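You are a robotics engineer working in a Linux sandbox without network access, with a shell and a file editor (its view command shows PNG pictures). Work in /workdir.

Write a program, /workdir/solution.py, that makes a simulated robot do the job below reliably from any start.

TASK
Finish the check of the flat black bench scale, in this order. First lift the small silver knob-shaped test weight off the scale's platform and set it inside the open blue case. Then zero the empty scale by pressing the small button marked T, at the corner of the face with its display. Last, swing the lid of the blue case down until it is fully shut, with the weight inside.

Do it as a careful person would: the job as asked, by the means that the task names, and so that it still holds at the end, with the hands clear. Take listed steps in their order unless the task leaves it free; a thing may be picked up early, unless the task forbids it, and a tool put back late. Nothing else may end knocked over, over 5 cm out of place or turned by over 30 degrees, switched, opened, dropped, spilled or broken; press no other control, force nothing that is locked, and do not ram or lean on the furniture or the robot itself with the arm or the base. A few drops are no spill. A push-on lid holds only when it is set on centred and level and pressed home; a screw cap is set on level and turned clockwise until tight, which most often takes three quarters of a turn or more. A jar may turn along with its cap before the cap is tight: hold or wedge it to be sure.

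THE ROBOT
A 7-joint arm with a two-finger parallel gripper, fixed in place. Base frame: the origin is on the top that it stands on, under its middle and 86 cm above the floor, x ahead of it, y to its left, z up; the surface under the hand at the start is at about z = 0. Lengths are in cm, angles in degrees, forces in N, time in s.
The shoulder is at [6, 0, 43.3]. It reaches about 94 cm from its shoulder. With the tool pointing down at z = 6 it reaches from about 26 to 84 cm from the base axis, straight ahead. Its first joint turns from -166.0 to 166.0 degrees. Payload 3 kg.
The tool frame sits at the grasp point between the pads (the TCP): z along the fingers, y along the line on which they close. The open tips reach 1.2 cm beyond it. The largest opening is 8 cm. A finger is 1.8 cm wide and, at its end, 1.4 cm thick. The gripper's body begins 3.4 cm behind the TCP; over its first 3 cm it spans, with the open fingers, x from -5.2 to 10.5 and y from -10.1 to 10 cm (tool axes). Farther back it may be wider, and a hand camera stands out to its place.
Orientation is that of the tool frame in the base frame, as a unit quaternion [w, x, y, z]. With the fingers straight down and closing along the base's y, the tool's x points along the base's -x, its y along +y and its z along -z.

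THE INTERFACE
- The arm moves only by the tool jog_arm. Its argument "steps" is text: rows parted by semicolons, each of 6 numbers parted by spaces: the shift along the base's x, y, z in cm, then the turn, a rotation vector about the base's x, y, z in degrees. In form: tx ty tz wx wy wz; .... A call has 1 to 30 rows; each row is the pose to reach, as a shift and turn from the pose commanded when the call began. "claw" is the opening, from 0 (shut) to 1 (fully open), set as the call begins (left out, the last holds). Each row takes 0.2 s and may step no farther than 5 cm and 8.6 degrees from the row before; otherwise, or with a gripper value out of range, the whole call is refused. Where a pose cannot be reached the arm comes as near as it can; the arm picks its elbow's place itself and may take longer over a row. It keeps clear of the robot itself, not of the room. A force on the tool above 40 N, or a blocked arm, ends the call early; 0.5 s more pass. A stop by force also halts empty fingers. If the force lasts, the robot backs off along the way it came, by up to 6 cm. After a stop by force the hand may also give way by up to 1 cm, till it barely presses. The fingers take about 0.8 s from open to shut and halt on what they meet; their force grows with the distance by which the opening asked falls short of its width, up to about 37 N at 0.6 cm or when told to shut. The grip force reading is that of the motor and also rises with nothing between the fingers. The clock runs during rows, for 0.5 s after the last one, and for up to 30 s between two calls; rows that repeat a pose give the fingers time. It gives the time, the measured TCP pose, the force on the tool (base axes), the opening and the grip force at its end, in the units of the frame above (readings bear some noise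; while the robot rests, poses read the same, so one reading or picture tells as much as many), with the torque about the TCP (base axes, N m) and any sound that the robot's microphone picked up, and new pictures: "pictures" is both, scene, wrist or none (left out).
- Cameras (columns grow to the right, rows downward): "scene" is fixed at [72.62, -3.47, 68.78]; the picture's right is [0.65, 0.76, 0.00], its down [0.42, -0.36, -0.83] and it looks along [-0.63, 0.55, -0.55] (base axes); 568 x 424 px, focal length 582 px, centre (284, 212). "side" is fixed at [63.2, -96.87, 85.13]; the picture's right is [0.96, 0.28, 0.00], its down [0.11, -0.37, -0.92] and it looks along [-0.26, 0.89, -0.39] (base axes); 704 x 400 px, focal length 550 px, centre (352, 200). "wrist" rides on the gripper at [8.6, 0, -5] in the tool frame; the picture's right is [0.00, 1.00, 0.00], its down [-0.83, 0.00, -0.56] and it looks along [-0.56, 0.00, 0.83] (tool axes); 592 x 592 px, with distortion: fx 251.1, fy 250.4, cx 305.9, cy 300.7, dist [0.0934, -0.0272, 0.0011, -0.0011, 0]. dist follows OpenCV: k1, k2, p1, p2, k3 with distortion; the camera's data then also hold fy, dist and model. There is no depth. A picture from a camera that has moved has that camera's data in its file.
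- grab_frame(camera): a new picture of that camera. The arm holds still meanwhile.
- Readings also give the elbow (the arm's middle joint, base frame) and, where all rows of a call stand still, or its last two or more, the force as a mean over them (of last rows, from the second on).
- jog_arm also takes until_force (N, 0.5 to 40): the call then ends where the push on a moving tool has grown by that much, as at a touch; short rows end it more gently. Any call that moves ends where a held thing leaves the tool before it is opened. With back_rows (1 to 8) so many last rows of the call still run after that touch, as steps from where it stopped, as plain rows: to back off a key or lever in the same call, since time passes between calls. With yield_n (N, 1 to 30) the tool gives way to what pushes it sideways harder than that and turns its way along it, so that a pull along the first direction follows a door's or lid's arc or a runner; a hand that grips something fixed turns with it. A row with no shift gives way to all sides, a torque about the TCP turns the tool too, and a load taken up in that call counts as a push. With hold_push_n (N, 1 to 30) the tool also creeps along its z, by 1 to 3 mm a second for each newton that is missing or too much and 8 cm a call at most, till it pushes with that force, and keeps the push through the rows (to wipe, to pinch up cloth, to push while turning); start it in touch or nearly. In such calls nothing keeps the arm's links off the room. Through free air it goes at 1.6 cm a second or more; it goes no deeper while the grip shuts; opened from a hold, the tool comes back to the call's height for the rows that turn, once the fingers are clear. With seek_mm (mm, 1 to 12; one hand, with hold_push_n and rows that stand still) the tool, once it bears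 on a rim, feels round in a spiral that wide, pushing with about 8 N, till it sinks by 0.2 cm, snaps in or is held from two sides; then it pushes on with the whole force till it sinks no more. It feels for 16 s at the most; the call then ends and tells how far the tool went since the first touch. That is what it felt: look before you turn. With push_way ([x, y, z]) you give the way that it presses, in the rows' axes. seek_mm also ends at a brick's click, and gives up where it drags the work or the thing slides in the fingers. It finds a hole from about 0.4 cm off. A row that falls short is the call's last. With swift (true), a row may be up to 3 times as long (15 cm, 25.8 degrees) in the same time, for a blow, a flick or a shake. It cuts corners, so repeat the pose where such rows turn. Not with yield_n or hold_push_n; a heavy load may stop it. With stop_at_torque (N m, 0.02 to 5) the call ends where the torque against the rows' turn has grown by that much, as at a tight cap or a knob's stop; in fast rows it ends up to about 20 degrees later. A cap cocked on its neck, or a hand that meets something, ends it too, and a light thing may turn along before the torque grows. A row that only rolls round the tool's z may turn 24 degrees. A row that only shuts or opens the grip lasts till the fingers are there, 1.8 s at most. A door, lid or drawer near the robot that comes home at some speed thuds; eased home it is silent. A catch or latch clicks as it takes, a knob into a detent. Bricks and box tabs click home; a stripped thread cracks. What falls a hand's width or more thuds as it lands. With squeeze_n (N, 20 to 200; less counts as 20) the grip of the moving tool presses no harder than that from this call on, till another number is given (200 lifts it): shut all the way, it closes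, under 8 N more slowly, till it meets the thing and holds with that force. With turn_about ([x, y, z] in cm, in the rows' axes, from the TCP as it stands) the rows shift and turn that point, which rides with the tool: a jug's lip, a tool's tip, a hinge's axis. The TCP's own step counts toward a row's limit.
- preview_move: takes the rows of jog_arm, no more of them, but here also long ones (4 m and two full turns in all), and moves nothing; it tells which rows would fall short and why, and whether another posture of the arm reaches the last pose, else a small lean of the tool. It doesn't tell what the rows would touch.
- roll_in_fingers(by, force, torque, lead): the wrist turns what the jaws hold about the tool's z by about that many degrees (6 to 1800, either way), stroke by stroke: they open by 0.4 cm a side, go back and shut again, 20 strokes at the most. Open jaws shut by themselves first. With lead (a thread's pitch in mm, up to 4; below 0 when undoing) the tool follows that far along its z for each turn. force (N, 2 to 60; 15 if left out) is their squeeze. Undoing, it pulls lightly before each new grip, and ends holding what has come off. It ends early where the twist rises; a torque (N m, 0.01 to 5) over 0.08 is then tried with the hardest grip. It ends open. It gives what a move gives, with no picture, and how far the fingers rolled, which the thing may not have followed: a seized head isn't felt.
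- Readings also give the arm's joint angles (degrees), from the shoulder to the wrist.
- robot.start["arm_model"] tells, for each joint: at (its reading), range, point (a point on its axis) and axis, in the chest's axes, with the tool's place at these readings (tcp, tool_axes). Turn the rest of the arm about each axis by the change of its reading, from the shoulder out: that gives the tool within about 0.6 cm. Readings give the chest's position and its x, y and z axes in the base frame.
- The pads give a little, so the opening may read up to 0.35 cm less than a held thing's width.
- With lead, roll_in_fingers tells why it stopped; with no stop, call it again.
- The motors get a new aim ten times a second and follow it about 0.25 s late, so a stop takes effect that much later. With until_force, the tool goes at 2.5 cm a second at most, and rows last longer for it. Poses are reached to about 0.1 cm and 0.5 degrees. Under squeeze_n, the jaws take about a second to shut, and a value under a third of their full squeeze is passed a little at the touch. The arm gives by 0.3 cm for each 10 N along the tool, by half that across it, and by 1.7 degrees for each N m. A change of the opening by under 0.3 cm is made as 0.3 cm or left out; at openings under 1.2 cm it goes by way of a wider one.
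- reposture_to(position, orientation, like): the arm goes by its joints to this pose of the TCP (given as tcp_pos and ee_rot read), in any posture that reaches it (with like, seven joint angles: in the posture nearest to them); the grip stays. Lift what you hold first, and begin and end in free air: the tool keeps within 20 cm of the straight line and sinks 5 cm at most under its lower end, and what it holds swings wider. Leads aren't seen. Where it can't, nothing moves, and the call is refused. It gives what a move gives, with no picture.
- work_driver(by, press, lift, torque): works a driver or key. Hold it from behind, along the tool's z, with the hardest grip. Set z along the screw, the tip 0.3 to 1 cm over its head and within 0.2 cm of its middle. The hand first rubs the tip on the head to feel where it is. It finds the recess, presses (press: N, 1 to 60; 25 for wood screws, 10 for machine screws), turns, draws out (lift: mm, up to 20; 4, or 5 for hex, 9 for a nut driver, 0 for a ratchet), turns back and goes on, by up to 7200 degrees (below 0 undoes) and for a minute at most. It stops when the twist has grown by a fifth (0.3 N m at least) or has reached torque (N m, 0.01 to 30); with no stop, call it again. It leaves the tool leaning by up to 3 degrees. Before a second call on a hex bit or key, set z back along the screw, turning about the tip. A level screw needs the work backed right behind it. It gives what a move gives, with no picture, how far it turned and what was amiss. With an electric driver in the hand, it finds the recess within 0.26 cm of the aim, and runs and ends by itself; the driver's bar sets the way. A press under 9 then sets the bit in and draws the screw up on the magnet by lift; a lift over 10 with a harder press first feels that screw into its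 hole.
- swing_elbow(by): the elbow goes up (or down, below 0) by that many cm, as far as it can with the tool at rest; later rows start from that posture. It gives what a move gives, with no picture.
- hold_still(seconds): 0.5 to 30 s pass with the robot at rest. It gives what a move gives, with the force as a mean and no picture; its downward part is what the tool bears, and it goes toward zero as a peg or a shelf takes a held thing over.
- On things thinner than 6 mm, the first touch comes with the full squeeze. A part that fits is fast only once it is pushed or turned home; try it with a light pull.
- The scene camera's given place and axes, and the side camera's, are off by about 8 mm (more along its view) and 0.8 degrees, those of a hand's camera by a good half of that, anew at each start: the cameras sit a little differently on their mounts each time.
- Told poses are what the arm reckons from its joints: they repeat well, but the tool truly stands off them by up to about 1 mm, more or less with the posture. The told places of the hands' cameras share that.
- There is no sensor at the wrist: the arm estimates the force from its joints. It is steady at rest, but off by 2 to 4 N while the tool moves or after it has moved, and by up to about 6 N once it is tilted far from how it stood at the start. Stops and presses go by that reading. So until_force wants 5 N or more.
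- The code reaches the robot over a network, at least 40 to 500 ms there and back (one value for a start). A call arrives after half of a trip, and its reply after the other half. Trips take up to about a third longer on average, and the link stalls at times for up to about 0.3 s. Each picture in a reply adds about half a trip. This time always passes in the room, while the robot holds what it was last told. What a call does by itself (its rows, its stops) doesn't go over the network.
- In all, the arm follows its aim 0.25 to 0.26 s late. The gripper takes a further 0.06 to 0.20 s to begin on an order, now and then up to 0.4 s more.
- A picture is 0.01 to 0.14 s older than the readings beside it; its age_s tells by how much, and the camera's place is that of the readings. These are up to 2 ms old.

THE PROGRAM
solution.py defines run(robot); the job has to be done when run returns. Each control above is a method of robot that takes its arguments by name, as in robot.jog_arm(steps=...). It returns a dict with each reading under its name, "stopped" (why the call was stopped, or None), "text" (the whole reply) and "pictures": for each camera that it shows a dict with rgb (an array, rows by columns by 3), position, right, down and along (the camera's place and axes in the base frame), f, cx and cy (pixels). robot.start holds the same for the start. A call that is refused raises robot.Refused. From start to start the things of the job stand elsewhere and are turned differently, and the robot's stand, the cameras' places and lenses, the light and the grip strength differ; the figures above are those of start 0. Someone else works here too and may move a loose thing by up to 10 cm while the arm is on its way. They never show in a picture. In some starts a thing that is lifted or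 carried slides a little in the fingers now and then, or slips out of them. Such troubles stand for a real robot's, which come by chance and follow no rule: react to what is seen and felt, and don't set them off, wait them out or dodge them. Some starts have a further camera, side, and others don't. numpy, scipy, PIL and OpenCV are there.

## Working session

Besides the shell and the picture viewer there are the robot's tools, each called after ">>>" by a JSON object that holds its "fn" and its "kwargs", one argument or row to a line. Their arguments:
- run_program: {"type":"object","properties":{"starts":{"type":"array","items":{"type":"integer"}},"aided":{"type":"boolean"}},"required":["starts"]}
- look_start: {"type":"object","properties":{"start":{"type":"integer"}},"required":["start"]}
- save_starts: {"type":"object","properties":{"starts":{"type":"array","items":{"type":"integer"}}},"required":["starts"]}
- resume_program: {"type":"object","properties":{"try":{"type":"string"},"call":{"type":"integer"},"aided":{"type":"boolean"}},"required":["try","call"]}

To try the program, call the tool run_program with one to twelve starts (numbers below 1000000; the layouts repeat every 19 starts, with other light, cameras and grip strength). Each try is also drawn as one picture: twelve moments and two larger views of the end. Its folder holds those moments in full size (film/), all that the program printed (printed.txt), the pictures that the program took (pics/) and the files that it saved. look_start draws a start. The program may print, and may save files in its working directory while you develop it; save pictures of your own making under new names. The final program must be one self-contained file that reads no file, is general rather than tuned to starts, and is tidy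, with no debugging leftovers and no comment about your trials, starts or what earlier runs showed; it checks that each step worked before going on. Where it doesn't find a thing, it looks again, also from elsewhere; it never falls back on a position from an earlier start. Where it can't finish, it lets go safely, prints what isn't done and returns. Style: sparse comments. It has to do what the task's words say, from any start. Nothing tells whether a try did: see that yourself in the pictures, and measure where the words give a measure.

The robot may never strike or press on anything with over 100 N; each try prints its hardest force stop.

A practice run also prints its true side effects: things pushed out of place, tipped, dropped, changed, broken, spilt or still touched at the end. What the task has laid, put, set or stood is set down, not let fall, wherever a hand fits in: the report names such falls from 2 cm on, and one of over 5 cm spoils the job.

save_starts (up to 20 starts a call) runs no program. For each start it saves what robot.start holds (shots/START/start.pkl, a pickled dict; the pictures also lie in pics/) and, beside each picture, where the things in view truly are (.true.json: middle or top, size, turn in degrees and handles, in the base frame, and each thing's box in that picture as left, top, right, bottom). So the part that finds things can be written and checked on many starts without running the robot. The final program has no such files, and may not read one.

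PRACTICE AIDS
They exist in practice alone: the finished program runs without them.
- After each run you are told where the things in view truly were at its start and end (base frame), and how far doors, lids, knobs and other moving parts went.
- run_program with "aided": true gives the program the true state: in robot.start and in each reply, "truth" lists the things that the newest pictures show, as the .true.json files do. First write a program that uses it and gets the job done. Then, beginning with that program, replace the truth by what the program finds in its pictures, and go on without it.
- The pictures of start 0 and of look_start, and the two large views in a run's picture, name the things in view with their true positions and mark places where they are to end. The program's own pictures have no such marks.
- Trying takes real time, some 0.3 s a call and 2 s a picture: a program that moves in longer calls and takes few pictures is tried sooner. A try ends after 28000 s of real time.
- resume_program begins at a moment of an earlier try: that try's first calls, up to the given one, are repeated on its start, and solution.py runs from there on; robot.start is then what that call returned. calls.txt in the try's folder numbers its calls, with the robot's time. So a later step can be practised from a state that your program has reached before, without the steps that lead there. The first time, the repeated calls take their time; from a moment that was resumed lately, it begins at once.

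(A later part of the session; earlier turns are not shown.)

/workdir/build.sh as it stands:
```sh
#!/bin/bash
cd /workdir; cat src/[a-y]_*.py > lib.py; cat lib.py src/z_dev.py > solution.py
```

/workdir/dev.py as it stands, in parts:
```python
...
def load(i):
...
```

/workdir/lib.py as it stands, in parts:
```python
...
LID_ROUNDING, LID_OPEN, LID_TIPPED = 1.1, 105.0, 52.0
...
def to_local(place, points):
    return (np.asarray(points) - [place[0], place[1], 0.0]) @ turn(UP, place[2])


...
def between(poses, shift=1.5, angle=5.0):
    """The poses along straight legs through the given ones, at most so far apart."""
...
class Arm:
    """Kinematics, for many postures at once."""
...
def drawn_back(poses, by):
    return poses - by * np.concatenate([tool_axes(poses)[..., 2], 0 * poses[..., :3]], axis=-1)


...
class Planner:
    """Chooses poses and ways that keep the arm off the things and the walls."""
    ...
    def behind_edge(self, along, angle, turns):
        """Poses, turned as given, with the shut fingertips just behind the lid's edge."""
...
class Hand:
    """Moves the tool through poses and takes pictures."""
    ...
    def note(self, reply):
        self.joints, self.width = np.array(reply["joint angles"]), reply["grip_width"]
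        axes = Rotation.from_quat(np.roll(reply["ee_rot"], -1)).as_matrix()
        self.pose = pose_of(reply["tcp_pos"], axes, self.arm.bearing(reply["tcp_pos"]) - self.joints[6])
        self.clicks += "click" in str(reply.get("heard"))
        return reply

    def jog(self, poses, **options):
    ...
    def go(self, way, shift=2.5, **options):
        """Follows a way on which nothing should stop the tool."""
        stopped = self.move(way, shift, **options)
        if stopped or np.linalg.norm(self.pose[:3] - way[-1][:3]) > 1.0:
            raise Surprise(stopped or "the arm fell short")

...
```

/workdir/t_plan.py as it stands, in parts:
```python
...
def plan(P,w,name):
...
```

>>> {"fn": "run_program", "kwargs": {
  "starts": [57,58,59,60,61,62,63,64,65,66,67,68],
  "aided": true
}}

```text
start 57: the program ran to its end; ended at 147 s after 62 calls; force stops 0; side effects: none; picture: runs/011_start57/film.png
truly, at the start (base frame, cm): cabinet knob middle [7.8, 45.7, 3.2], turned 87.0 degrees; lunch box top [33.4, 58.3, 0.4], turned 97.0 degrees; tint scale tare button middle [25.4, 38.0, 1.9], slid to -0.0 (shut 0.0, open 0.2); lunch box lid middle [22.3, 56.9, 11.0], turned to 105.0 degrees (shut 0.0, open 105.0); electrical tape roll middle [28.3, 28.3, 1.0], turned -135.0 degrees; lunch box middle [33.4, 58.3, 2.2], turned 97.0 degrees; tint scale middle [15.4, 40.2, 0.9], turned 45.0 degrees
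truly, at the end (base frame, cm): tint scale tare button middle [25.4, 38.0, 1.9], slid to -0.0 (shut 0.0, open 0.2); lunch box lid middle [33.2, 58.3, 6.7], turned to -0.0 degrees (shut 0.0, open 105.0); tint scale middle [15.4, 40.2, 0.9], turned 45.0 degrees; lunch box middle [33.0, 58.3, 2.2], turned 97.0 degrees; electrical tape roll middle [28.3, 28.3, 1.0], turned -135.0 degrees
truly, parts that move: tint scale tare button slides from 0 (shut) to 2 (open) mm: -0 at the start, -0 to 1.5 on the way, -0 at the end; lunch box lid turns from 0 (shut) to 105 (open) degrees: 105 at the start, -0 to 105 on the way, -0 at the end
mode miss_lid

start 58: the program ran to its end; ended at 191 s after 94 calls; force stops 0; side effects: none; picture: runs/011_start58/film.png
truly, at the start (base frame, cm): cabinet knob middle [9.6, 37.3, 3.2], turned 162.0 degrees; lunch box top [31.0, 52.9, 0.4], turned -48.0 degrees; tint scale tare button middle [28.9, 34.5, 1.9], slid to -0.0 (shut 0.0, open 0.2); lunch box lid middle [39.3, 60.4, 11.0], turned to 105.0 degrees (shut 0.0, open 105.0); electrical tape roll middle [31.8, 24.8, 1.0], turned -135.0 degrees; tint scale middle [19.0, 36.7, 0.9], turned 45.0 degrees
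truly, at the end (base frame, cm): tint scale tare button middle [28.9, 34.5, 1.9], slid to -0.0 (shut 0.0, open 0.2); lunch box lid middle [28.7, 50.8, 6.7], turned to -0.0 degrees (shut 0.0, open 105.0); tint scale middle [19.0, 36.7, 0.9], turned 45.0 degrees; lunch box middle [28.9, 51.0, 2.2], turned -48.0 degrees; electrical tape roll middle [31.8, 24.8, 1.0], turned -135.0 degrees
truly, parts that move: tint scale tare button slides from 0 (shut) to 2 (open) mm: -0 at the start, -0 to 1.6 on the way, -0 at the end; lunch box lid turns from 0 (shut) to 105 (open) degrees: 105 at the start, -0 to 105 on the way, -0 at the end
mode drop_table

start 59: the program ran to its end; ended at 119 s after 48 calls; force stops 0; side effects: none; picture: runs/011_start59/film.png
truly, at the start (base frame, cm): cabinet knob middle [19.8, 31.4, 3.2], turned -51.0 degrees; lunch box top [39.5, 47.9, 0.4], turned 47.0 degrees; tint scale tare button middle [25.4, 30.9, 1.9], slid to -0.0 (shut 0.0, open 0.2); lunch box lid middle [31.4, 55.6, 11.0], turned to 105.0 degrees (shut 0.0, open 105.0); electrical tape roll middle [28.3, 21.2, 1.0], turned -135.0 degrees; lunch box middle [39.5, 47.9, 2.2], turned 47.0 degrees; tint scale middle [15.4, 33.1, 0.9], turned 45.0 degrees
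truly, at the end (base frame, cm): cabinet knob middle [37.7, 45.6, 1.8], turned -4.0 degrees; tint scale tare button middle [25.4, 30.9, 1.9], slid to -0.0 (shut 0.0, open 0.2); lunch box lid middle [39.8, 47.7, 6.7], turned to -0.0 degrees (shut 0.0, open 105.0); tint scale middle [15.4, 33.1, 0.9], turned 45.0 degrees; lunch box middle [39.6, 47.9, 2.2], turned 47.0 degrees; electrical tape roll middle [28.3, 21.2, 1.0], turned -135.0 degrees
truly, parts that move: tint scale tare button slides from 0 (shut) to 2 (open) mm: -0 at the start, -0 to 1.6 on the way, -0 at the end; lunch box lid turns from 0 (shut) to 105 (open) degrees: 105 at the start, -0 to 105 on the way, -0 at the end
mode noside

start 60: the program ran to its end; ended at 379 s after 169 calls; force stops 0; side effects: none; picture: runs/011_start60/film.png
truly, at the start (base frame, cm): cabinet knob middle [22.2, 40.3, 3.2], turned -44.0 degrees; lunch box top [37.7, 55.1, 0.4], turned 115.0 degrees; tint scale tare button middle [25.4, 38.0, 1.9], slid to -0.0 (shut 0.0, open 0.2); lunch box lid middle [27.6, 50.3, 11.0], turned to 105.0 degrees (shut 0.0, open 105.0); tint scale middle [15.4, 40.2, 0.9], turned 45.0 degrees
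truly, at the end (base frame, cm): cabinet knob middle [30.8, 33.3, 1.2], turned -179.0 degrees; lunch box top [37.7, 55.1, 0.4], turned 115.0 degrees; tint scale tare button middle [25.4, 38.0, 1.9], slid to -0.0 (shut 0.0, open 0.2); lunch box lid middle [27.6, 50.3, 11.0], turned to 105.0 degrees (shut 0.0, open 105.0); tint scale middle [15.4, 40.2, 0.9], turned 45.0 degrees; lunch box middle [37.7, 55.1, 2.2], turned 115.0 degrees; electrical tape roll middle [28.2, 28.2, 1.0], turned -134.0 degrees
truly, parts that move: tint scale tare button slides from 0 (shut) to 2 (open) mm: -0 at the start, -0 to -0 on the way, -0 at the end; lunch box lid turns from 0 (shut) to 105 (open) degrees: 105 at the start, 105 to 105 on the way, 105 at the end
mode drop_edge
Not done (stopped in row 6: the force on the tool changed by as much as was asked; the commanded pose now lies on the row's line, as far along as the tool got): set the weight in the case, zero the scale, shut the lid

start 61: the program ran to its end; ended at 232 s after 102 calls; force stops 0; side effects: none; picture: runs/011_start61/film.png
truly, at the start (base frame, cm): cabinet knob middle [20.4, 44.9, 3.2], turned 10.0 degrees; tint scale tare button middle [25.4, 38.0, 1.9], slid to -0.0 (shut 0.0, open 0.2); lunch box lid middle [39.1, 59.7, 11.0], turned to 105.0 degrees (shut 0.0, open 105.0); electrical tape roll middle [28.3, 28.3, 1.0], turned -135.0 degrees
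truly, at the end (base frame, cm): tint scale tare button middle [25.4, 38.0, 1.9], slid to -0.0 (shut 0.0, open 0.2); lunch box lid middle [28.2, 63.1, 6.7], turned to -0.0 degrees (shut 0.0, open 105.0); tint scale middle [15.4, 40.2, 0.9], turned 45.0 degrees; lunch box middle [28.4, 63.0, 2.2], turned -107.0 degrees; electrical tape roll middle [28.3, 28.3, 1.0], turned -135.0 degrees
truly, parts that move: tint scale tare button slides from 0 (shut) to 2 (open) mm: -0 at the start, -0 to 1.6 on the way, -0 at the end; lunch box lid turns from 0 (shut) to 105 (open) degrees: 105 at the start, -0 to 105 on the way, -0 at the end
mode drop_rim

start 62: the program ran to its end; ended at 205 s after 87 calls; force stops 0; side effects: none; picture: runs/011_start62/film.png
truly, at the start (base frame, cm): cabinet knob middle [23.3, 33.5, 3.2], turned 131.0 degrees; lunch box top [35.7, 53.1, 0.4], turned 176.0 degrees; tint scale tare button middle [28.9, 34.5, 1.9], slid to -0.0 (shut 0.0, open 0.2); lunch box lid middle [34.8, 42.0, 11.0], turned to 105.0 degrees (shut 0.0, open 105.0); tint scale middle [19.0, 36.7, 0.9], turned 45.0 degrees
truly, at the end (base frame, cm): tint scale tare button middle [28.9, 34.5, 1.9], slid to -0.0 (shut 0.0, open 0.2); lunch box lid middle [35.7, 53.4, 6.7], turned to -0.0 degrees (shut 0.0, open 105.0); tint scale middle [19.0, 36.7, 0.9], turned 45.0 degrees; lunch box middle [35.7, 53.2, 2.2], turned 176.0 degrees; electrical tape roll middle [31.8, 24.8, 1.0], turned -135.0 degrees
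truly, parts that move: tint scale tare button slides from 0 (shut) to 2 (open) mm: -0 at the start, -0 to 1.5 on the way, -0 at the end; lunch box lid turns from 0 (shut) to 105 (open) degrees: 105 at the start, -0 to 105 on the way, -0 at the end
mode miss_button

start 63: the program ran to its end; ended at 197 s after 87 calls; force stops 0; side effects: none; picture: runs/011_start63/film.png
truly, at the start (base frame, cm): cabinet knob middle [14.4, 36.5, 3.2], turned 53.0 degrees; lunch box top [39.4, 53.1, 0.4], turned 135.0 degrees; tint scale tare button middle [25.4, 38.0, 1.9], slid to -0.0 (shut 0.0, open 0.2); lunch box lid middle [31.5, 45.2, 11.0], turned to 105.0 degrees (shut 0.0, open 105.0); electrical tape roll middle [28.3, 28.3, 1.0], turned -135.0 degrees
truly, at the end (base frame, cm): tint scale tare button middle [25.4, 38.0, 1.9], slid to -0.0 (shut 0.0, open 0.2); lunch box lid middle [39.6, 53.4, 6.7], turned to -0.0 degrees (shut 0.0, open 105.0); tint scale middle [15.4, 40.2, 0.9], turned 45.0 degrees; lunch box middle [39.4, 53.2, 2.2], turned 135.0 degrees; electrical tape roll middle [28.3, 28.3, 1.0], turned -135.0 degrees
truly, parts that move: tint scale tare button slides from 0 (shut) to 2 (open) mm: -0 at the start, -0 to 1.6 on the way, -0 at the end; lunch box lid turns from 0 (shut) to 105 (open) degrees: 105 at the start, -0 to 105 on the way, -0 at the end
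mode drop_scale

start 64: the program ran to its end; ended at 156 s after 76 calls; force stops 0; side effects: cabinet knob was let fall 4 cm into its place; picture: runs/011_start64/film.png
truly, at the start (base frame, cm): cabinet knob middle [28.0, 20.7, 3.2], turned 35.0 degrees; lunch box top [57.7, 23.1, 0.4], turned -97.0 degrees; tint scale tare button middle [39.8, 3.9, 1.9], slid to -0.0 (shut 0.0, open 0.2); lunch box lid middle [68.8, 21.7, 11.0], turned to 105.0 degrees (shut 0.0, open 105.0); tint scale middle [34.3, 12.5, 0.9], turned 0.0 degrees; lunch box middle [57.7, 23.1, 2.2], turned -97.0 degrees; electrical tape roll middle [35.0, -5.0, 1.0], turned 180.0 degrees
truly, at the end (base frame, cm): tint scale tare button middle [39.8, 3.9, 1.9], slid to -0.0 (shut 0.0, open 0.2); lunch box lid middle [53.9, 23.7, 6.7], turned to -0.0 degrees (shut 0.0, open 105.0); tint scale middle [34.3, 12.5, 0.9], turned 0.0 degrees; lunch box middle [54.2, 23.7, 2.2], turned -97.0 degrees; electrical tape roll middle [35.0, -5.0, 1.0], turned 180.0 degrees
truly, parts that move: tint scale tare button slides from 0 (shut) to 2 (open) mm: -0 at the start, -0 to 1.5 on the way, -0 at the end; lunch box lid turns from 0 (shut) to 105 (open) degrees: 105 at the start, -0 to 105 on the way, -0 at the end
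mode drop_rim2

start 65: the program ran to its end; ended at 151 s after 61 calls; force stops 0; side effects: none; picture: runs/011_start65/film.png
truly, at the start (base frame, cm): cabinet knob middle [25.8, 35.1, 3.2], turned 149.0 degrees; lunch box top [34.2, 54.7, 0.4], turned 6.0 degrees; tint scale tare button middle [28.9, 34.5, 1.9], slid to -0.0 (shut 0.0, open 0.2); lunch box lid middle [33.0, 65.9, 11.0], turned to 105.0 degrees (shut 0.0, open 105.0); tint scale middle [19.0, 36.6, 0.9], turned 45.0 degrees
truly, at the end (base frame, cm): tint scale tare button middle [28.9, 34.5, 1.9], slid to -0.0 (shut 0.0, open 0.2); lunch box lid middle [34.3, 54.5, 6.7], turned to -0.0 degrees (shut 0.0, open 105.0); tint scale middle [19.0, 36.6, 0.9], turned 45.0 degrees; lunch box middle [34.2, 54.7, 2.2], turned 6.0 degrees; electrical tape roll middle [31.8, 24.7, 1.0], turned -135.0 degrees
truly, parts that move: tint scale tare button slides from 0 (shut) to 2 (open) mm: -0 at the start, -0 to 1.5 on the way, -0 at the end; lunch box lid turns from 0 (shut) to 105 (open) degrees: 105 at the start, -0 to 105 on the way, -0 at the end
mode moved_scale

start 66: the program ran to its end; ended at 166 s after 82 calls; force stops 0; side effects: none; picture: runs/011_start66/film.png
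truly, at the start (base frame, cm): cabinet knob middle [8.6, 37.3, 3.2], turned -66.0 degrees; lunch box top [43.7, 48.4, 0.4], turned -40.0 degrees; tint scale tare button middle [25.4, 38.0, 1.9], slid to -0.0 (shut 0.0, open 0.2); lunch box lid middle [50.8, 57.0, 11.0], turned to 105.0 degrees (shut 0.0, open 105.0); electrical tape roll middle [28.3, 28.3, 1.0], turned -135.0 degrees
truly, at the end (base frame, cm): tint scale tare button middle [25.4, 38.0, 1.9], slid to -0.0 (shut 0.0, open 0.2); lunch box lid middle [40.8, 44.6, 6.7], turned to -0.0 degrees (shut 0.0, open 105.0); tint scale middle [15.4, 40.2, 0.9], turned 45.0 degrees; electrical tape roll middle [28.3, 28.3, 1.0], turned -135.0 degrees; lunch box middle [41.0, 44.8, 2.2], turned -39.0 degrees
truly, parts that move: tint scale tare button slides from 0 (shut) to 2 (open) mm: -0 at the start, -0 to 1.5 on the way, -0 at the end; lunch box lid turns from 0 (shut) to 105 (open) degrees: 105 at the start, -0 to 105 on the way, -0 at the end
mode moved_weight

start 67: the program ran to its end; ended at 146 s after 75 calls; force stops 0; side effects: none; picture: runs/011_start67/film.png
truly, at the start (base frame, cm): cabinet knob middle [16.7, 44.6, 3.2], turned -9.0 degrees; lunch box top [37.5, 47.5, 0.4], turned -66.0 degrees; tint scale tare button middle [28.9, 34.5, 1.9], slid to -0.0 (shut 0.0, open 0.2); lunch box lid middle [47.8, 52.0, 11.0], turned to 105.0 degrees (shut 0.0, open 105.0); electrical tape roll middle [31.8, 24.8, 1.0], turned -135.0 degrees; tint scale middle [19.0, 36.7, 0.9], turned 45.0 degrees
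truly, at the end (base frame, cm): tint scale tare button middle [28.9, 34.5, 1.9], slid to -0.0 (shut 0.0, open 0.2); lunch box lid middle [36.4, 47.4, 6.7], turned to -0.0 degrees (shut 0.0, open 105.0); tint scale middle [19.0, 36.7, 0.9], turned 45.0 degrees; lunch box middle [36.6, 47.5, 2.2], turned -70.0 degrees; electrical tape roll middle [31.8, 24.8, 1.0], turned -135.0 degrees
truly, parts that move: tint scale tare button slides from 0 (shut) to 2 (open) mm: -0 at the start, -0 to 1.6 on the way, -0 at the end; lunch box lid turns from 0 (shut) to 105 (open) degrees: 105 at the start, -0 to 105 on the way, -0 at the end
mode miss_grip

start 68: the program ran to its end; ended at 193 s after 83 calls; force stops 0; side effects: knob nickel was dropped, not set down; cabinet knob was let fall 5 cm into its place; picture: runs/011_start68/film.png
truly, at the start (base frame, cm): cabinet knob middle [11.4, 40.0, 3.2], turned -28.0 degrees; lunch box top [46.0, 43.2, 0.4], turned 146.0 degrees; tint scale tare button middle [25.4, 38.0, 1.9], slid to -0.0 (shut 0.0, open 0.2); lunch box lid middle [39.7, 34.0, 11.0], turned to 105.0 degrees (shut 0.0, open 105.0); tint scale middle [15.4, 40.2, 0.9], turned 45.0 degrees; electrical tape roll middle [28.3, 28.3, 1.0], turned -135.0 degrees
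truly, at the end (base frame, cm): tint scale tare button middle [25.4, 38.0, 1.9], slid to -0.0 (shut 0.0, open 0.2); lunch box lid middle [46.2, 43.5, 6.7], turned to -0.0 degrees (shut 0.0, open 105.0); tint scale middle [15.4, 40.2, 0.9], turned 45.0 degrees; electrical tape roll middle [28.3, 28.3, 1.0], turned -135.0 degrees; lunch box middle [46.0, 43.2, 2.2], turned 146.0 degrees
truly, parts that move: tint scale tare button slides from 0 (shut) to 2 (open) mm: -0 at the start, -0 to 1.7 on the way, -0 at the end; lunch box lid turns from 0 (shut) to 105 (open) degrees: 105 at the start, -0 to 105 on the way, -0 at the end
mode drop_in
```

```bash
cd /workdir && python3 rep.py runs/011_* | cut -c1-900
```

```text
== runs/011_start57
HOOK mode miss_lid | id {0.9, 'display': 0.8, 0.95} | id {0.92, 'display': 0.97, 0.97} | width 1.16 | set down 1.16 0.30 | pressed -0.16 1 | pressed 0.01 0 | cpu 31.25 t 147.10
   case 0.51 scale 0.85 weight 0.62/0.18 0.5/0.28 0.64/0.17 0.65/0.17
   knob 7.8/45.7/3.2t0 7.9/45.6/3.2t0 7.9/45.6/4.4t0 7.9/45.7/4.4t0 28.4/40.5/4.5t0 33.5/58.2/4.1t1 33.5/58.2/2.9t0 33.5/58.2/1.8t0 28.1/57.3/2.3t23 27.9/57.3/2.4t28 28.6/57.4/1.8t0
   lunch box moved 2.5 3.1 0.5
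== runs/011_start58
HOOK mode drop_table | id {0.96, 'display': 0.92, 0.94} | id {0.93, 'display': 0.96, 0.9} | width 1.33 | HOOK dropped | SURPRISE the weight did not arrive over the case | width 1.26 | set down 1.26 -0.01 | pressed -0.18 1 | slide [  0.     0.06   2 | pressed -0.04 0 | cpu 43.64 t 190.30
   case 0.7 scale 0.87 weight 0.73/0.17 0.68/0.15 0.5/0.29 0.45/0.28 0.56/0.18 0.58/0.12
   knob 9.6/37.3/3.2t0 9.6/37.3/4.5t1 9.6/46.8/4.5t1 9.2/46.9/1.4t0 9.2/47.0/1.4t0 9.3/46.9/4.5t0 9.2/46.9/4.5t0 18.7/51.4/6.6t1 30.6/52.9/4.4t0 30.8/52.9/3.2t0 30.7/52.9/1.8t0 28.6/51.0/1.8t0
   lunch box moved 2.8
== runs/011_start59
HOOK mode noside | id {0.91, 'display': 0.81, 0.86} | id {0.91, 'display': 0.96, 0.87} | width 1.30 | set down 1.30 0.03 | pressed -0.17 1 | pressed -0.02 0 | cpu 28.93 t 118.80
   case 0.5 scale 0.58 weight 0.97/0.25 0.7/0.25 0.63/0.2 0.6/0.17
   knob 19.8/31.4/3.2t0 20.0/31.4/3.2t0 19.9/31.4/4.4t0 29.1/38.8/6.4t0 37.7/45.5/4.4t0 37.7/45.4/4.4t0 37.6/45.5/3.2t0 37.6/45.5/1.8t0 37.7/45.6/1.8t0
== runs/011_start60
HOOK mode drop_edge | id {0.95, 'display': 0.92, 0.96} | id {0.93, 'display': 0.96, 0.97} | width 1.26 | HOOK dropped | SURPRISE the weight did not arrive over the case | 
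   !!  #44 jog_arm 107.80 8 until_force=8.0 [30.11, 33.75, 3.24] 4.96 F [-0.8, -1.4, -0.1] [  40   40   14  143   22   -4 -107] stopped in row 6: the force on the tool changed by as much as was asked; the commanded pos stopped in row 6: the force on the tool changed by as much as was asked; the commanded pose now lies on the row's li
 | SURPRISE stopped in row 6: the force on the tool changed by as much as was asked; the commanded pose now lies on the row's line, as far alon | 
   !!  #59 jog_arm 140.70 8 until_force=8.0 [30.15, 33.71, 3.25] 4.96 F [-1.0, -0.7, 0.6] [  41   40   15  142   33   -3 -115] stopped in row 6: the force on the tool changed by as much as was asked; the commanded pos stopped in row 6: the force on the tool changed by as much as was asked; the commanded pose now lies on the row's lin
 | SURPRISE stopped in row 6: the force on the tool changed by as much as was asked; the commanded pose now lies on the row's line, as far alon | 
   !!  #74 jog_arm 172.50 8 until_force=8.0 [30.32, 33.62, 3.24] 4.96 F [-0.4, 0.0, 0.0] [  40   40   15  143   29   -3 -112] stopped in row 5: the force on the tool changed by as much as was asked; the commanded pos stopped in row 5: the force on the tool changed by as much as was asked; the commanded pose now lies on the row's line
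 | SURPRISE stopped in row 5: the force on the tool changed by as much as was asked; the commanded pose now lies on the row's line, as far alon | 
   !!  #89 jog_arm 204.40 8 until_force=8.0 [30.06, 33.69, 3.23] 4.96 F [-0.3, -0.7, -0.2] [  43   40   14  142   39   -2 -120] stopped in row 6: the force on the tool changed by as much as was asked; the commanded pos stopped in row 6: the force on the tool changed by as much as was asked; the commanded pose now lies on the row's li
 | SURPRISE stopped in row 6: the force on the tool changed by as much as was asked; the commanded pose now lies on the row's line, as far alon | 
   !!  #105 jog_arm 237.90 8 until_force=8.0 [30.09, 33.71, 3.24] 4.96 F [-1.1, -1.2, -0.2] [  45   40   14  140   51   -1 -130] stopped in row 6: the force on the tool changed by as much as was asked; the commanded pos stopped in row 6: the force on the tool changed by as much as was asked; the commanded pose now lies on the row's l
 | SURPRISE stopped in row 6: the force on the tool changed by as much as was asked; the commanded pose now lies on the row's line, as far alon | 
   !!  #121 jog_arm 273.10 8 until_force=8.0 [30.25, 33.61, 3.25] 4.96 F [-0.5, -1.1, 0.0] [ 38  40  13 144   8  -4 -95] stopped in row 6: the force on the tool changed by as much as was asked; the commanded pos stopped in row 6: the force on the tool changed by as much as was asked; the commanded pose now lies on the row's line, as 
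 | SURPRISE stopped in row 6: the force on the tool changed by as much as was asked; the commanded pose now lies on the row's line, as far alon | 
   !!  #136 jog_arm 305.60 8 until_force=8.0 [30.04, 33.75, 3.23] 4.96 F [-2.4, -0.8, -0.9] [  42   40   15  142   37   -2 -119] stopped in row 6: the force on the tool changed by as much as was asked; the commanded pos stopped in row 6: the force on the tool changed by as much as was asked; the commanded pose now lies on the row's l
 | SURPRISE stopped in row 6: the force on the tool changed by as much as was asked; the commanded pose now lies on the row's line, as far alon | 
   !!  #152 jog_arm 340.60 8 until_force=8.0 [30.35, 33.59, 3.25] 4.96 F [-1.1, -1.4, -0.5] [  45   40   13  140   48    0 -128] stopped in row 6: the force on the tool changed by as much as was asked; the commanded pos stopped in row 6: the force on the tool changed by as much as was asked; the commanded pose now lies on the row's l
 | SURPRISE stopped in row 6: the force on the tool changed by as much as was asked; the commanded pose now lies on the row's line, as far alon | 
   !!  #167 jog_arm 373.40 8 until_force=8.0 [30.22, 33.59, 3.24] 4.96 F [-2.0, -0.6, 0.1] [  40   40   14  144   19   -4 -104] stopped in row 6: the force on the tool changed by as much as was asked; the commanded pos stopped in row 6: the force on the tool changed by as much as was asked; the commanded pose now lies on the row's li
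 | SURPRISE stopped in row 6: the force on the tool changed by as much as was asked; the commanded pose now lies on the row's line, as far alon | cpu 96.54 t 378.90
   case 0.63 scale 0.84 weight 0.86/0.18 0.67/0.19 0.35/0.22 0.3/0.14 0.35/0.28 0.3/0.15 0.37/0.33 0.31/0.19 0.37/0.32 0.3/0.14 0.36/0.34 0.31/0.15 0.35/0.28 0.3/0.18 0.36/0.33 0.3/0.14 0.37/0.32 0.3/0.18 0.38/0.33 0.32/0.18
   knob 22.2/40.3/3.2t0 22.2/40.2/3.2t0 22.3/40.3/4.4t1 27.0/35.6/4.4t1 30.8/33.3/1.2t115
   electrica moved 0.1 0.0 0.1 0.1 0.2 0.1 0.2 0.1 0.2 0.1 0.1 0.2 0.1
== runs/011_start61
HOOK mode drop_rim | id {0.95, 'display': 0.89, 0.91} | id {0.94, 'display': 0.92, 0.88} | width 1.16 | HOOK dropped | SURPRISE the weight did not arrive over the case | SURPRISE the weight was not seen | width 3.01 | set down 2.98 0.03 | pressed -0.18 1 | pressed -0.01 0 | cpu 44.97 t 231.10
   case 0.62 scale 0.92 weight 0.75/0.2 0.54/0.18 0.39/0.23 0.34/0.24 0.42/0.2 0.32/0.22 0.37/0.13 0.39/0.13
   knob 20.4/44.9/3.2t0 20.5/44.8/3.2t0 20.5/44.9/4.4t0 24.0/52.9/7.0t0 21.0/49.6/1.2t115 21.5/49.4/1.2t114 21.4/49.4/4.3t114 23.4/54.1/6.8t114 23.2/56.1/6.8t114 27.8/62.7/4.3t114 27.8/62.8/3.0t114 27.7/62.8/1.6t114 27.7/62.9/1.6t115
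== runs/011_start62
HOOK mode miss_button | id {0.95, 'display': 0.89, 0.95} | id {0.94, 'display': 0.96, 0.96} | width 1.15 | set down 1.13 0.80 | pressed -0.12 0 | SURPRISE the button did not click | 
   !!  #60 jog_arm 146.20 9 until_force=9.0 [28.83, 34.82, 3.38] 0.00 F [0.0, 2.9, 2.1] [ 39  46  15 148   7 -27 -34] stopped in row 8: the force on the tool changed by as much as was asked; the commanded pos heard: click stopped in row 8: the force on the tool changed by as much as was asked; the commanded pose now lies on the row's
 | pressed -0.04 1 | pressed 0.01 0 | cpu 35.80 t 204.80
   case 0.61 scale 0.81 weight 0.92/0.22 0.64/0.22 0.62/0.22 0.85/0.3 0.6/0.19
   knob 23.3/33.5/3.2t0 23.2/33.5/3.2t0 23.2/33.5/4.5t0 23.2/33.5/4.4t0 11.8/47.0/4.0t0 20.7/56.6/3.7t0 35.8/53.2/3.6t0 35.9/53.2/3.6t0 36.0/53.1/2.4t0 35.9/53.2/1.8t0
== runs/011_start63
HOOK mode drop_scale | id {0.93, 'display': 0.91, 0.96} | id {0.93, 'display': 0.97, 0.97} | width 1.27 | HOOK dropped | 
   !!  #23 jog_arm 65.00 19 [25.44, 61.95, 5.58] 0.00 F [-0.7, 0.1, -0.8] [73 55 -1 91  6 42 18] stopped in row 18: the held thing left the tool; the commanded pose is now the measured on stopped in row 18: the held thing left the tool; the commanded pose is now the measured one
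 | SURPRISE stopped in row 18: the held thing left the tool; the commanded pose is now the measured one | width 1.14 | set down 1.14 0.15 | pressed -0.18 1 | pressed -0.05 0 | cpu 40.53 t 196.60
   case 0.56 scale 0.86 weight 0.87/0.19 0.68/0.24 0.32/0.21 0.36/0.18 0.65/0.19 0.65/0.18
   knob 14.4/36.5/3.2t0 14.5/36.5/3.2t0 14.5/36.4/4.5t0 14.5/36.5/4.5t0 13.2/42.6/4.5t1 12.0/48.4/4.5t0 12.0/48.4/3.2t0 11.9/48.2/3.2t0 11.1/54.8/3.1t0 23.3/61.5/1.4t0 23.5/61.4/1.4t0 23.5/61.4/4.4t0 23.5/61.5/4.4t0 40.4/54.1/4.3t0 40.4/54.1/3.0t0 40.4/54.1/1.8t0
== runs/011_start64
HOOK mode drop_rim2 | id {0.95, 'display': 0.93, 0.94} | id {0.95, 'display': 0.97, 0.91} | width 1.15 | HOOK dropped | SURPRISE the weight did not arrive over the case | pressed -0.17 1 | slide [  0.     0.05 171 | pressed -0.04 0 | cpu 35.25 t 155.90
   case 0.72 scale 0.91 weight 0.74/0.25 0.64/0.23 0.56/0.22 0.5/0.24
   knob 28.0/20.7/3.2t0 28.0/20.7/3.2t1 28.0/20.7/4.4t1 33.7/26.4/4.5t0 41.5/25.5/4.0t1 46.9/24.5/5.0t0 51.9/23.8/6.6t0 52.7/16.8/1.8t0 49.9/17.1/1.8t0 49.3/17.3/1.8t0
   lunch box moved 2.8 3.6
== runs/011_start65
HOOK mode moved_scale | id {0.91, 'display': 0.92, 0.91} | id {0.95, 'display': 0.97, 0.89} | HOOK belief shifted | width 1.30 | set down 1.30 0.04 | pressed -0.14 1 | pressed 0.01 0 | cpu 38.42 t 150.20
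   case 0.61 scale 0.86 weight 0.79/0.23 0.41/0.25 0.52/0.29 0.54/0.23 0.54/0.22
   knob 25.8/35.1/3.2t0 25.8/35.1/4.4t0 34.4/54.4/4.4t0 34.3/54.5/3.1t0 34.4/54.5/1.8t0 34.3/54.4/1.8t0
== runs/011_start66
HOOK mode moved_weight | id {0.94, 'display': 0.9, 0.94} | id {0.93, 'display': 0.97, 0.9} | HOOK belief shifted | SURPRISE the weight was not seen | width 1.29 | set down 1.29 -0.02 | pressed -0.16 1 | slide [0.   0.05 0.16 0. | pressed 0.02 0 | cpu 38.32 t 165.30
   case 0.67 scale 0.91 weight 0.63/0.23 0.23/0.16 0.62/0.23 0.65/0.2 0.52/0.18 0.56/0.17
   knob 8.6/37.3/3.2t0 8.6/37.4/4.5t0 8.6/37.4/4.6t0 26.6/42.9/4.5t0 43.7/48.1/4.5t0 43.6/48.1/3.1t0 43.6/48.0/1.8t0 41.8/45.9/1.8t0 40.9/44.4/1.8t0
   lunch box moved 2.8 4.6 4.6
== runs/011_start67
HOOK mode miss_grip | id {0.96, 'display': 0.93, 0.95} | id {0.94, 'display': 0.97, 0.91} | width 0.00 | SURPRISE the weight was not gripped | width 1.29 | set down 1.29 0.06 | pressed -0.15 1 | pressed 0.04 0 | cpu 36.16 t 145.80
   case 0.7 scale 0.89 weight 0.89/0.25 0.66/0.19 0.88/0.25 0.67/0.17 0.6/0.2 0.55/0.22
   knob 16.7/44.6/3.2t0 16.8/44.6/3.2t0 16.8/44.4/4.4t1 37.3/47.3/4.4t1 37.3/47.3/4.5t0 37.3/47.3/3.1t0 37.4/47.3/1.8t0 36.4/47.3/1.8t0
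   lunch box moved 0.9 0.9
== runs/011_start68
HOOK mode drop_in | id {0.96, 'display': 0.93, 0.95} | id {0.93, 'display': 0.97, 0.94} | width 1.16 | HOOK dropped | SURPRISE the weight did not arrive over the case | pressed -0.12 1 | SURPRISE the weight was not seen | pressed -0.05 0 | cpu 36.62 t 193.10
   case 0.56 scale 0.91 weight 0.79/0.22 0.74/0.14 0.83/0.23 0.35/0.16 0.8/0.24
   knob 11.4/40.0/3.2t0 11.4/40.0/3.2t0 11.4/39.9/4.3t0 17.4/45.8/4.4t0 23.4/51.8/4.4t0 29.0/53.9/4.4t0 35.5/54.0/4.6t0 40.9/48.7/7.0t0 40.9/48.7/1.8t0
```

```bash
cd /workdir && sed -n '/slide/,$p' runs/011_start66/debug.txt | cut -c1-200 | head -48; echo; sed -n '/slide/,$p' runs/011_start64/debug.txt | cut -c1-200 | head -40
```

```text
slide [0.   0.05 0.16 0.16 3.   3.05 3.16 3.16 3.   3.05 3.16 3.16]
route 0 0.06
  #54 jog_arm 114.70 4 claw=0.0 [41.11, 45.25, 8.8] 0.87 F [2.7, 1.9, 0.3] [ 41  41   9 118 -16  22  13] 
  #55 jog_arm 115.70 2 pictures=both [41.11, 45.26, 8.79] 0.03 F [1.5, 1.5, -0.1] [ 41  41   9 118 -16  22  13] 
  #56 grab_frame None 1 None None F None [] 
case [ 43.7   48.23 319.96 105.51] [0.78, 0.3]
scale [15.3  40.42 44.9 ] [0.95]
  #57 jog_arm 119.70 13 until_force=8.0 [41.16, 45.19, 3.78] 0.03 F [0.4, 1.0, 1.1] [ 43  48   7 114 -17  18  14] 
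  #58 jog_arm 122.50 11 until_force=10.0 [38.44, 41.95, 3.83] 0.03 F [2.2, 2.7, 0.6] [ 44  44   6 123 -18  14  16] 
      TRUE cabinet knob ([41.8, 45.9, 1.8], None, 0, -67.0)
      TRUE lunch box ([41.9, 46.2, 0.4], None, None, -40.0)
      TRUE lunch box lid ([46.4, 51.6, 4.5], 105.0, None, None)
  #59 jog_arm 125.00 9 [39.1, 42.71, 9.83] 0.03 F [0.7, 1.8, -0.8] [ 42  36   9 125 -16  20  14] 
  #60 jog_arm 126.00 2 pictures=both [39.11, 42.72, 9.82] 0.03 F [0.6, 1.7, -1.1] [ 41  36   9 125 -16  20  14] 
  #61 grab_frame None 1 None None F None [] 
case [ 41.89  46.07 319.59 105.51] [0.78, 0.31]
scale [15.33 40.43 45.14] [0.95]
hook [np.float64(-3.0), np.float64(0.0), np.float64(34.0), np.float64(0.0)] [ 49.    59.05  17.75  49.59   0.   -34.  ] 4.36
route 5 0.39
  #62 jog_arm 130.60 14 claw=0.0 [47.16, 56.95, 21.88] 0.03 F [1.1, 0.4, 1.8] [ 55  37  -4 113 -24  -3  28] 
  #63 jog_arm 131.60 2 pictures=both [47.15, 56.96, 21.87] 0.03 F [1.0, 0.5, 1.7] [ 55  37  -4 113 -24  -3  28] 
  #64 grab_frame None 1 None None F None [] 
case [ 41.88  46.03 319.93 105.51] [0.8, 0.12]
scale [15.3  40.42 44.9 ] [0.95]
hook [np.float64(-3.0), np.float64(0.0), np.float64(34.0), np.float64(0.0)] [ 48.91  59.05  17.75  49.93   0.   -34.  ] 4.30
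route 0 0.00
  #65 jog_arm 133.40 1 claw=0.0 [47.07, 56.99, 21.9] 0.03 F [2.5, 0.1, 0.9] [ 56  37  -6 113 -25  -4  27] 
  #66 jog_arm 136.70 13 until_force=7.0 [49.02, 58.98, 17.75] 0.03 F [0.5, -0.3, 2.7] [ 55  46  -4 104 -23  -4  27] 
  #67 jog_arm 140.70 17 until_force=15.0 [46.33, 55.94, 18.29] 0.03 F [1.7, 1.1, 2.4] [ 46  39   6 109 -21  11  21] 
      TRUE cabinet knob ([40.9, 44.4, 1.8], None, 0, -65.0)
      TRUE lunch box ([41.0, 44.7, 0.4], None, None, -38.0)
      TRUE lunch box lid ([45.4, 50.3, 4.5], 95.8, None, None)
  #68 jog_arm 144.70 17 until_force=15.0 [44.02, 53.35, 17.81] 0.03 F [1.6, 3.2, 4.4] [ 44  36  10 111 -18  23  18] 
      TRUE lunch box ([41.0, 44.7, 0.4], None, None, -39.0)
      TRUE lunch box lid ([45.4, 50.3, 4.5], 79.5, None, None)
  #69 jog_arm 148.70 17 until_force=15.0 [41.77, 50.53, 15.53] 0.03 F [1.6, -0.2, 1.0] [ 41  37  14 110 -14  34  14]  heard: click
      TRUE lunch box lid ([45.4, 50.3, 4.5], -0.0, None, None)
  #70 jog_arm 149.70 2 [41.71, 50.46, 19.52] 0.03 F [1.7, 0.4, -1.3] [ 40  32  15 112 -13  38  13] 
  #71 jog_arm 150.70 2 pictures=both [41.72, 50.47, 19.51] 0.03 F [1.8, 0.4, -1.3] [ 40  32  15 112 -13  38  13] 
  #72 grab_frame None 1 None None F None [] 
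case [ 41.08  44.63 321.28   0.  ] [0.13, 0.67]
scale [15.3  40.42 44.89] [0.95]
press [38.89 41.9   8.7  45.    0.    0.  ] 0.08
route 0 0.14
  #73 jog_arm 153.40 5 claw=0.0 [38.92, 41.93, 12.75] 0.03 F [1.6, 1.6, 0.4] [ 39  31  11 128 -15  22  18] 
  #74 jog_arm 154.60 2 pictures=both [38.9, 41.91, 12.73] 0.03 F [0.7, 2.0, 0.2] [ 39  31  11 128 -15  22  18] 
  #75 grab_frame None 1 None None F None [] 
case [ 41.11  44.54 320.96   0.  ] [0.21, 0.73]

slide [  0.     0.05 171.56   0.15   3.13   3.13 206.14   3.15   3.     3.05 147.23   3.15]
route 0 0.06
  #48 jog_arm 107.00 4 claw=0.0 [53.74, 23.55, 8.79] 0.00 F [1.0, 0.2, 2.3] [ 26  36   1 127  -1  17  35] 
  #49 jog_arm 108.00 2 pictures=both [53.74, 23.55, 8.79] 0.00 F [0.9, 0.2, 2.2] [ 26  36   1 127  -1  17  35] 
  #50 grab_frame None 1 None None F None [] 
case [ 57.65  22.92 262.59 105.66] [0.8, 0.28]
scale [34.2  12.57  0.  ] [0.95]
  #51 jog_arm 111.90 13 until_force=8.0 [53.79, 23.55, 3.81] 0.00 F [-0.3, -0.6, 1.6] [ 26  44   0 123  -1  12  34] 
  #52 jog_arm 114.60 11 until_force=10.0 [49.44, 24.15, 3.76] 0.00 F [1.6, -1.1, 1.3] [ 29  42   0 130   0   8  37] 
      TRUE cabinet knob ([49.9, 17.1, 1.8], None, 0, -163.0)
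      TRUE lunch box ([54.9, 23.4, 0.4], None, None, -97.0)
      TRUE lunch box lid ([61.9, 22.6, 4.5], 105.0, None, None)
  #53 jog_arm 117.00 9 [50.47, 23.94, 9.78] 0.00 F [0.0, 0.5, 0.4] [ 28  32   0 133   0  15  36] 
  #54 jog_arm 118.00 2 pictures=both [50.49, 23.95, 9.77] 0.00 F [0.0, 0.4, 0.3] [ 28  33   0 133   0  15  36] 
  #55 grab_frame None 1 None None F None [] 
case [ 54.81  23.28 263.12 105.66] [0.85, 0.28]
scale [34.26 12.55 -0.52] [0.95]
hook [np.float64(3.0), np.float64(0.0), np.float64(34.0), np.float64(0.0)] [ 68.88  18.56  17.74  -6.88   0.   -34.  ] 4.04
route 5 0.39
  #56 jog_arm 122.50 14 claw=0.0 [66.2, 18.9, 21.93] 0.00 F [1.6, -0.2, 3.6] [ 50  33 -36 125 -38  -4  69] 
  #57 jog_arm 123.40 2 pictures=both [66.17, 18.9, 21.9] 0.00 F [1.1, 0.1, 3.6] [ 50  33 -36 125 -38  -4  69] 
  #58 grab_frame None 1 None None F None [] 
case [ 54.81  23.25 263.29 105.66] [0.83, 0.11]
scale [34.2  12.57 -0.01] [0.95]
hook [np.float64(3.0), np.float64(0.0), np.float64(34.0), np.float64(0.0)] [ 68.88  18.57  17.74  -6.71   0.   -34.  ] 4.04
route 0 0.00
  #59 jog_arm 125.20 1 claw=0.0 [66.09, 18.91, 21.91] 0.00 F [1.8, 0.5, 0.6] [ 50  33 -37 126 -38  -4  69] 
  #60 jog_arm 128.30 13 until_force=7.0 [68.89, 18.56, 17.69] 0.00 F [0.5, 0.4, 2.2] [ 44  41 -32 118 -36  -7  68] 
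  #61 jog_arm 132.30 17 until_force=15.0 [64.9, 19.05, 18.32] 0.00 F [0.8, -0.3, 1.1] [ 24  31  -9 123 -34   8  57] 
      TRUE cabinet knob ([49.3, 17.3, 1.8], None, 0, -163.0)
      TRUE lunch box ([54.2, 23.7, 0.4], None, None, -97.0)
      TRUE lunch box lid ([61.2, 22.8, 4.5], 91.7, None, None)
  #62 jog_arm 136.30 17 until_force=15.0 [61.28, 19.44, 17.61] 0.00 F [0.7, 0.6, 1.2] [ 13  28   6 125 -22  18  45] 
      TRUE lunch box lid ([61.2, 22.8, 4.5], 74.2, None, None)
  #63 jog_arm 140.20 17 until_force=15.0 [57.89, 19.88, 15.71] 0.00 F [0.4, 1.3, 1.1] [  7  29  13 125 -14  27  37]  heard: click
      TRUE lunch box lid ([61.2, 22.8, 4.5], -0.0, None, None)
  #64 jog_arm 141.20 2 [57.82, 19.91, 19.7] 0.00 F [0.9, -1.0, 1.4] [  5  24  15 126 -11  31  36] 
  #65 jog_arm 142.20 2 pictures=both [57.84, 19.93, 19.69] 0.00 F [0.9, -1.1, 1.4] [  5  24  15 126 -11  31  36] 
  #66 grab_frame None 1 None None F None [] 
case [ 54.38  23.46 262.72   0.  ] [0.17, 0.77]
```

```bash
cd /workdir && cat > exp_sweep.py <<'EOF'


def run(robot):
    import pickle, re
    global HOOK_DEPTH
    np.set_printoptions(precision=2, suppress=True, linewidth=200)
    log = pickle.load(open(RUN + '/log.pkl', 'rb'))
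    hand = Hand.__new__(Hand); hand.robot, hand.arm, hand.clicks = robot, Arm(log[0][2]), 0
    hand.note(robot.start); plan = Planner(hand.arm)
    plan.case = np.array(CASE)
    angles = np.linspace(plan.case[3], LID_TIPPED, 10); stages = []
    for angle, share, depth in zip(angles, SHARES, DEPTHS):
        HOOK_DEPTH = depth
        stages.append(plan.behind_edge(np.array([ALONG]), angle, np.array([[TURNS[0], TURNS[1] * share, TURNS[2] * share]]))[0])
    stages = np.array(stages)
    hand.go([drawn_back(stages[0], 5.0)]); hand.go([stages[0]], 0.4, until_force=7.0)
    poses = between(stages, STEP, 7.0)[1:]
    for part in np.array_split(poses, 4):
        r = hand.jog(part); T = {t['name']: t for t in r['truth']}; lid = T['lunch box lid']
        print(to_local(plan.case, hand.pose[:3]), hand.pose[3:], 'hinge', to_local(plan.case, lid['pivot']), lid['now'], r['ft_force'], r.get('heard'))
RUN, CASE, ALONG, TURNS = '/workdir/runs/011_start66', [41.88, 46.03, 319.93, 105.51], -3.0, (49.93, 0, -34)
EOF
./build.sh; (cat lib.py exp_sweep.py; echo "STEP=0.3; SHARES=np.linspace(1,0,10); DEPTHS=[1.3,1.0,.7,.5,.5,.5,.5,.5,.5,.5]") > solution.py
```

```text
(no output)
```

>>> {"fn": "resume_program", "kwargs": {
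  "try": "011_start66",
  "call": 65,
  "aided": true
}}

```text
start 66: the program ran to its end; ended at 149 s after 6 calls; force stops 0; side effects: none; picture: runs/012_start66/film.png
truly, at the start (base frame, cm): cabinet knob middle [8.6, 37.3, 3.2], turned -66.0 degrees; lunch box top [43.7, 48.4, 0.4], turned -40.0 degrees; tint scale tare button middle [25.4, 38.0, 1.9], slid to -0.0 (shut 0.0, open 0.2); lunch box lid middle [50.8, 57.0, 11.0], turned to 105.0 degrees (shut 0.0, open 105.0); electrical tape roll middle [28.3, 28.3, 1.0], turned -135.0 degrees
truly, at the end (base frame, cm): cabinet knob middle [41.6, 45.4, 1.8], turned -65.0 degrees; tint scale tare button middle [25.4, 38.0, 1.9], slid to -0.0 (shut 0.0, open 0.2); lunch box lid middle [41.4, 45.6, 6.7], turned to -0.0 degrees (shut 0.0, open 105.0); lunch box middle [41.6, 45.8, 2.2], turned -39.0 degrees; electrical tape roll middle [28.3, 28.3, 1.0], turned -135.0 degrees; tint scale middle [15.4, 40.2, 0.9], turned 45.0 degrees
truly, parts that move: tint scale tare button slides from 0 (shut) to 2 (open) mm: -0 at the start, -0 to 1.5 on the way, -0 at the end; lunch box lid turns from 0 (shut) to 105 (open) degrees: 105 at the start, -0 to 105 on the way, -0 at the end
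[-2.97 11.63 18.18] [ 49.93  -0.34 -25.25] hinge [-0.16  6.75  4.5 ] 95.4 [2.2, 1.4, 1.9] None
[-2.96  8.91 18.12] [ 49.97  -0.15 -16.56] hinge [-0.16  6.75  4.5 ] 82.7 [0.5, 0.1, 1.4] None
[-3.05  6.07 17.23] [49.69  0.21 -8.37] hinge [-0.16  6.75  4.5 ] 17.8 [1.2, 1.7, 0.7] None
[-2.97  3.44 15.75] [50.16 -0.1  -0.05] hinge [-0.16  6.75  4.5 ] -0.0 [1.2, 0.8, 0.9] click
```

```bash
cd /workdir && (cat lib.py exp_sweep.py; echo "STEP=0.3; SHARES=[1,1,1,.85,.7,.55,.4,.25,.1,0]; DEPTHS=[1.3,1.0,.7,.5,.5,.5,.5,.5,.5,.5]") > solution.py
```

```text
(no output)
```

>>> {"fn": "resume_program", "kwargs": {
  "try": "011_start66",
  "call": 65,
  "aided": true
}}

```text
start 66: the program ran to its end; ended at 149 s after 6 calls; force stops 0; side effects: none; picture: runs/013_start66/film.png
truly, at the start (base frame, cm): cabinet knob middle [8.6, 37.3, 3.2], turned -66.0 degrees; lunch box top [43.7, 48.4, 0.4], turned -40.0 degrees; tint scale tare button middle [25.4, 38.0, 1.9], slid to -0.0 (shut 0.0, open 0.2); lunch box lid middle [50.8, 57.0, 11.0], turned to 105.0 degrees (shut 0.0, open 105.0); electrical tape roll middle [28.3, 28.3, 1.0], turned -135.0 degrees
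truly, at the end (base frame, cm): cabinet knob middle [41.8, 45.8, 1.8], turned -66.0 degrees; tint scale tare button middle [25.4, 38.0, 1.9], slid to -0.0 (shut 0.0, open 0.2); lunch box lid middle [41.7, 46.0, 6.7], turned to -0.0 degrees (shut 0.0, open 105.0); lunch box middle [41.8, 46.2, 2.2], turned -40.0 degrees; electrical tape roll middle [28.3, 28.3, 1.0], turned -135.0 degrees; tint scale middle [15.4, 40.2, 0.9], turned 45.0 degrees
truly, parts that move: tint scale tare button slides from 0 (shut) to 2 (open) mm: -0 at the start, -0 to -0 on the way, -0 at the end; lunch box lid turns from 0 (shut) to 105 (open) degrees: 105 at the start, -0 to 105 on the way, -0 at the end
[-3.01 12.05 18.46] [ 49.97   0.31 -33.98] hinge [-0.13  7.17  4.5 ] 96.3 [3.0, 0.5, 2.1] None
[-3.05  9.04 18.32] [ 49.74  -0.13 -21.66] hinge [-0.13  7.17  4.5 ] 81.3 [1.9, 0.7, 2.2] None
[-2.96  6.12 17.24] [50.1   0.05 -9.6 ] hinge [-0.13  7.17  4.5 ] -0.0 [0.6, 1.6, 2.5] click
[-2.95  3.4  15.77] [49.8  -0.37 -0.3 ] hinge [-0.13  7.17  4.5 ] -0.0 [1.3, 1.3, 0.4] None
```

```bash
cd /workdir && (cat lib.py exp_sweep.py; echo "STEP=0.3; SHARES=np.linspace(1,0,10); DEPTHS=[2.0,1.5,1.0,.6,.5,.5,.5,.5,.5,.5]") > solution.py
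```

```text
(no output)
```

>>> {"fn": "resume_program", "kwargs": {
  "try": "011_start66",
  "call": 65,
  "aided": true
}}

```text
start 66: the program ran to its end; ended at 149 s after 6 calls; force stops 0; side effects: none; picture: runs/014_start66/film.png
truly, at the start (base frame, cm): cabinet knob middle [8.6, 37.3, 3.2], turned -66.0 degrees; lunch box top [43.7, 48.4, 0.4], turned -40.0 degrees; tint scale tare button middle [25.4, 38.0, 1.9], slid to -0.0 (shut 0.0, open 0.2); lunch box lid middle [50.8, 57.0, 11.0], turned to 105.0 degrees (shut 0.0, open 105.0); electrical tape roll middle [28.3, 28.3, 1.0], turned -135.0 degrees
truly, at the end (base frame, cm): cabinet knob middle [41.8, 45.8, 1.8], turned -66.0 degrees; tint scale tare button middle [25.4, 38.0, 1.9], slid to -0.0 (shut 0.0, open 0.2); lunch box lid middle [41.7, 46.0, 6.7], turned to -0.0 degrees (shut 0.0, open 105.0); lunch box middle [41.8, 46.2, 2.2], turned -40.0 degrees; electrical tape roll middle [28.3, 28.3, 1.0], turned -135.0 degrees; tint scale middle [15.4, 40.2, 0.9], turned 45.0 degrees
truly, parts that move: tint scale tare button slides from 0 (shut) to 2 (open) mm: -0 at the start, -0 to -0 on the way, -0 at the end; lunch box lid turns from 0 (shut) to 105 (open) degrees: 105 at the start, -0 to 105 on the way, -0 at the end
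[-2.98 12.32 17.76] [ 49.76  -0.48 -27.  ] hinge [-0.13  7.17  4.5 ] 95.2 [3.3, 0.6, 2.4] None
[-3.1   9.17 18.22] [ 50.12   0.11 -17.34] hinge [-0.13  7.17  4.5 ] 81.8 [1.5, 0.5, 1.3] None
[-2.97  6.08 17.22] [49.94  0.03 -8.21] hinge [-0.13  7.17  4.5 ] -0.0 [0.8, 1.6, 1.9] click
[-3.    3.41 15.74] [50.05 -0.26  0.01] hinge [-0.13  7.17  4.5 ] -0.0 [1.7, 1.4, 0.6] None
```

```bash
cd /workdir && (cat lib.py exp_sweep.py; echo "STEP=0.3; SHARES=np.linspace(1,0,10); DEPTHS=[.5]*10") > solution.py
```

```text
(no output)
```

>>> {"fn": "resume_program", "kwargs": {
  "try": "011_start66",
  "call": 65,
  "aided": true
}}

```text
start 66: the program ran to its end; ended at 149 s after 6 calls; force stops 0; side effects: none; picture: runs/015_start66/film.png
truly, at the start (base frame, cm): cabinet knob middle [8.6, 37.3, 3.2], turned -66.0 degrees; lunch box top [43.7, 48.4, 0.4], turned -40.0 degrees; tint scale tare button middle [25.4, 38.0, 1.9], slid to -0.0 (shut 0.0, open 0.2); lunch box lid middle [50.8, 57.0, 11.0], turned to 105.0 degrees (shut 0.0, open 105.0); electrical tape roll middle [28.3, 28.3, 1.0], turned -135.0 degrees
truly, at the end (base frame, cm): cabinet knob middle [41.8, 45.8, 1.8], turned -66.0 degrees; tint scale tare button middle [25.4, 38.0, 1.9], slid to -0.0 (shut 0.0, open 0.2); lunch box lid middle [41.6, 45.9, 6.7], turned to -0.0 degrees (shut 0.0, open 105.0); lunch box middle [41.8, 46.1, 2.2], turned -40.0 degrees; electrical tape roll middle [28.3, 28.3, 1.0], turned -135.0 degrees; tint scale middle [15.4, 40.2, 0.9], turned 45.0 degrees
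truly, parts that move: tint scale tare button slides from 0 (shut) to 2 (open) mm: -0 at the start, -0 to -0 on the way, -0 at the end; lunch box lid turns from 0 (shut) to 105 (open) degrees: 105 at the start, -0 to 105 on the way, -0 at the end
[-3.05 11.66 18.33] [ 49.93  -0.02 -24.86] hinge [-0.13  7.17  4.5 ] 93.7 [2.7, 0.6, 2.0] None
[-2.95  8.85 18.13] [ 49.87  -0.27 -16.87] hinge [-0.13  7.17  4.5 ] 80.5 [1.9, -0.1, 0.4] None
[-3.03  6.14 17.2 ] [49.94  0.08 -8.32] hinge [-0.13  7.17  4.5 ] -0.0 [2.5, 1.4, 1.5] click
[-2.94  3.41 15.8 ] [50.05  0.26 -0.01] hinge [-0.13  7.17  4.5 ] -0.0 [1.8, 0.7, 1.2] None
```

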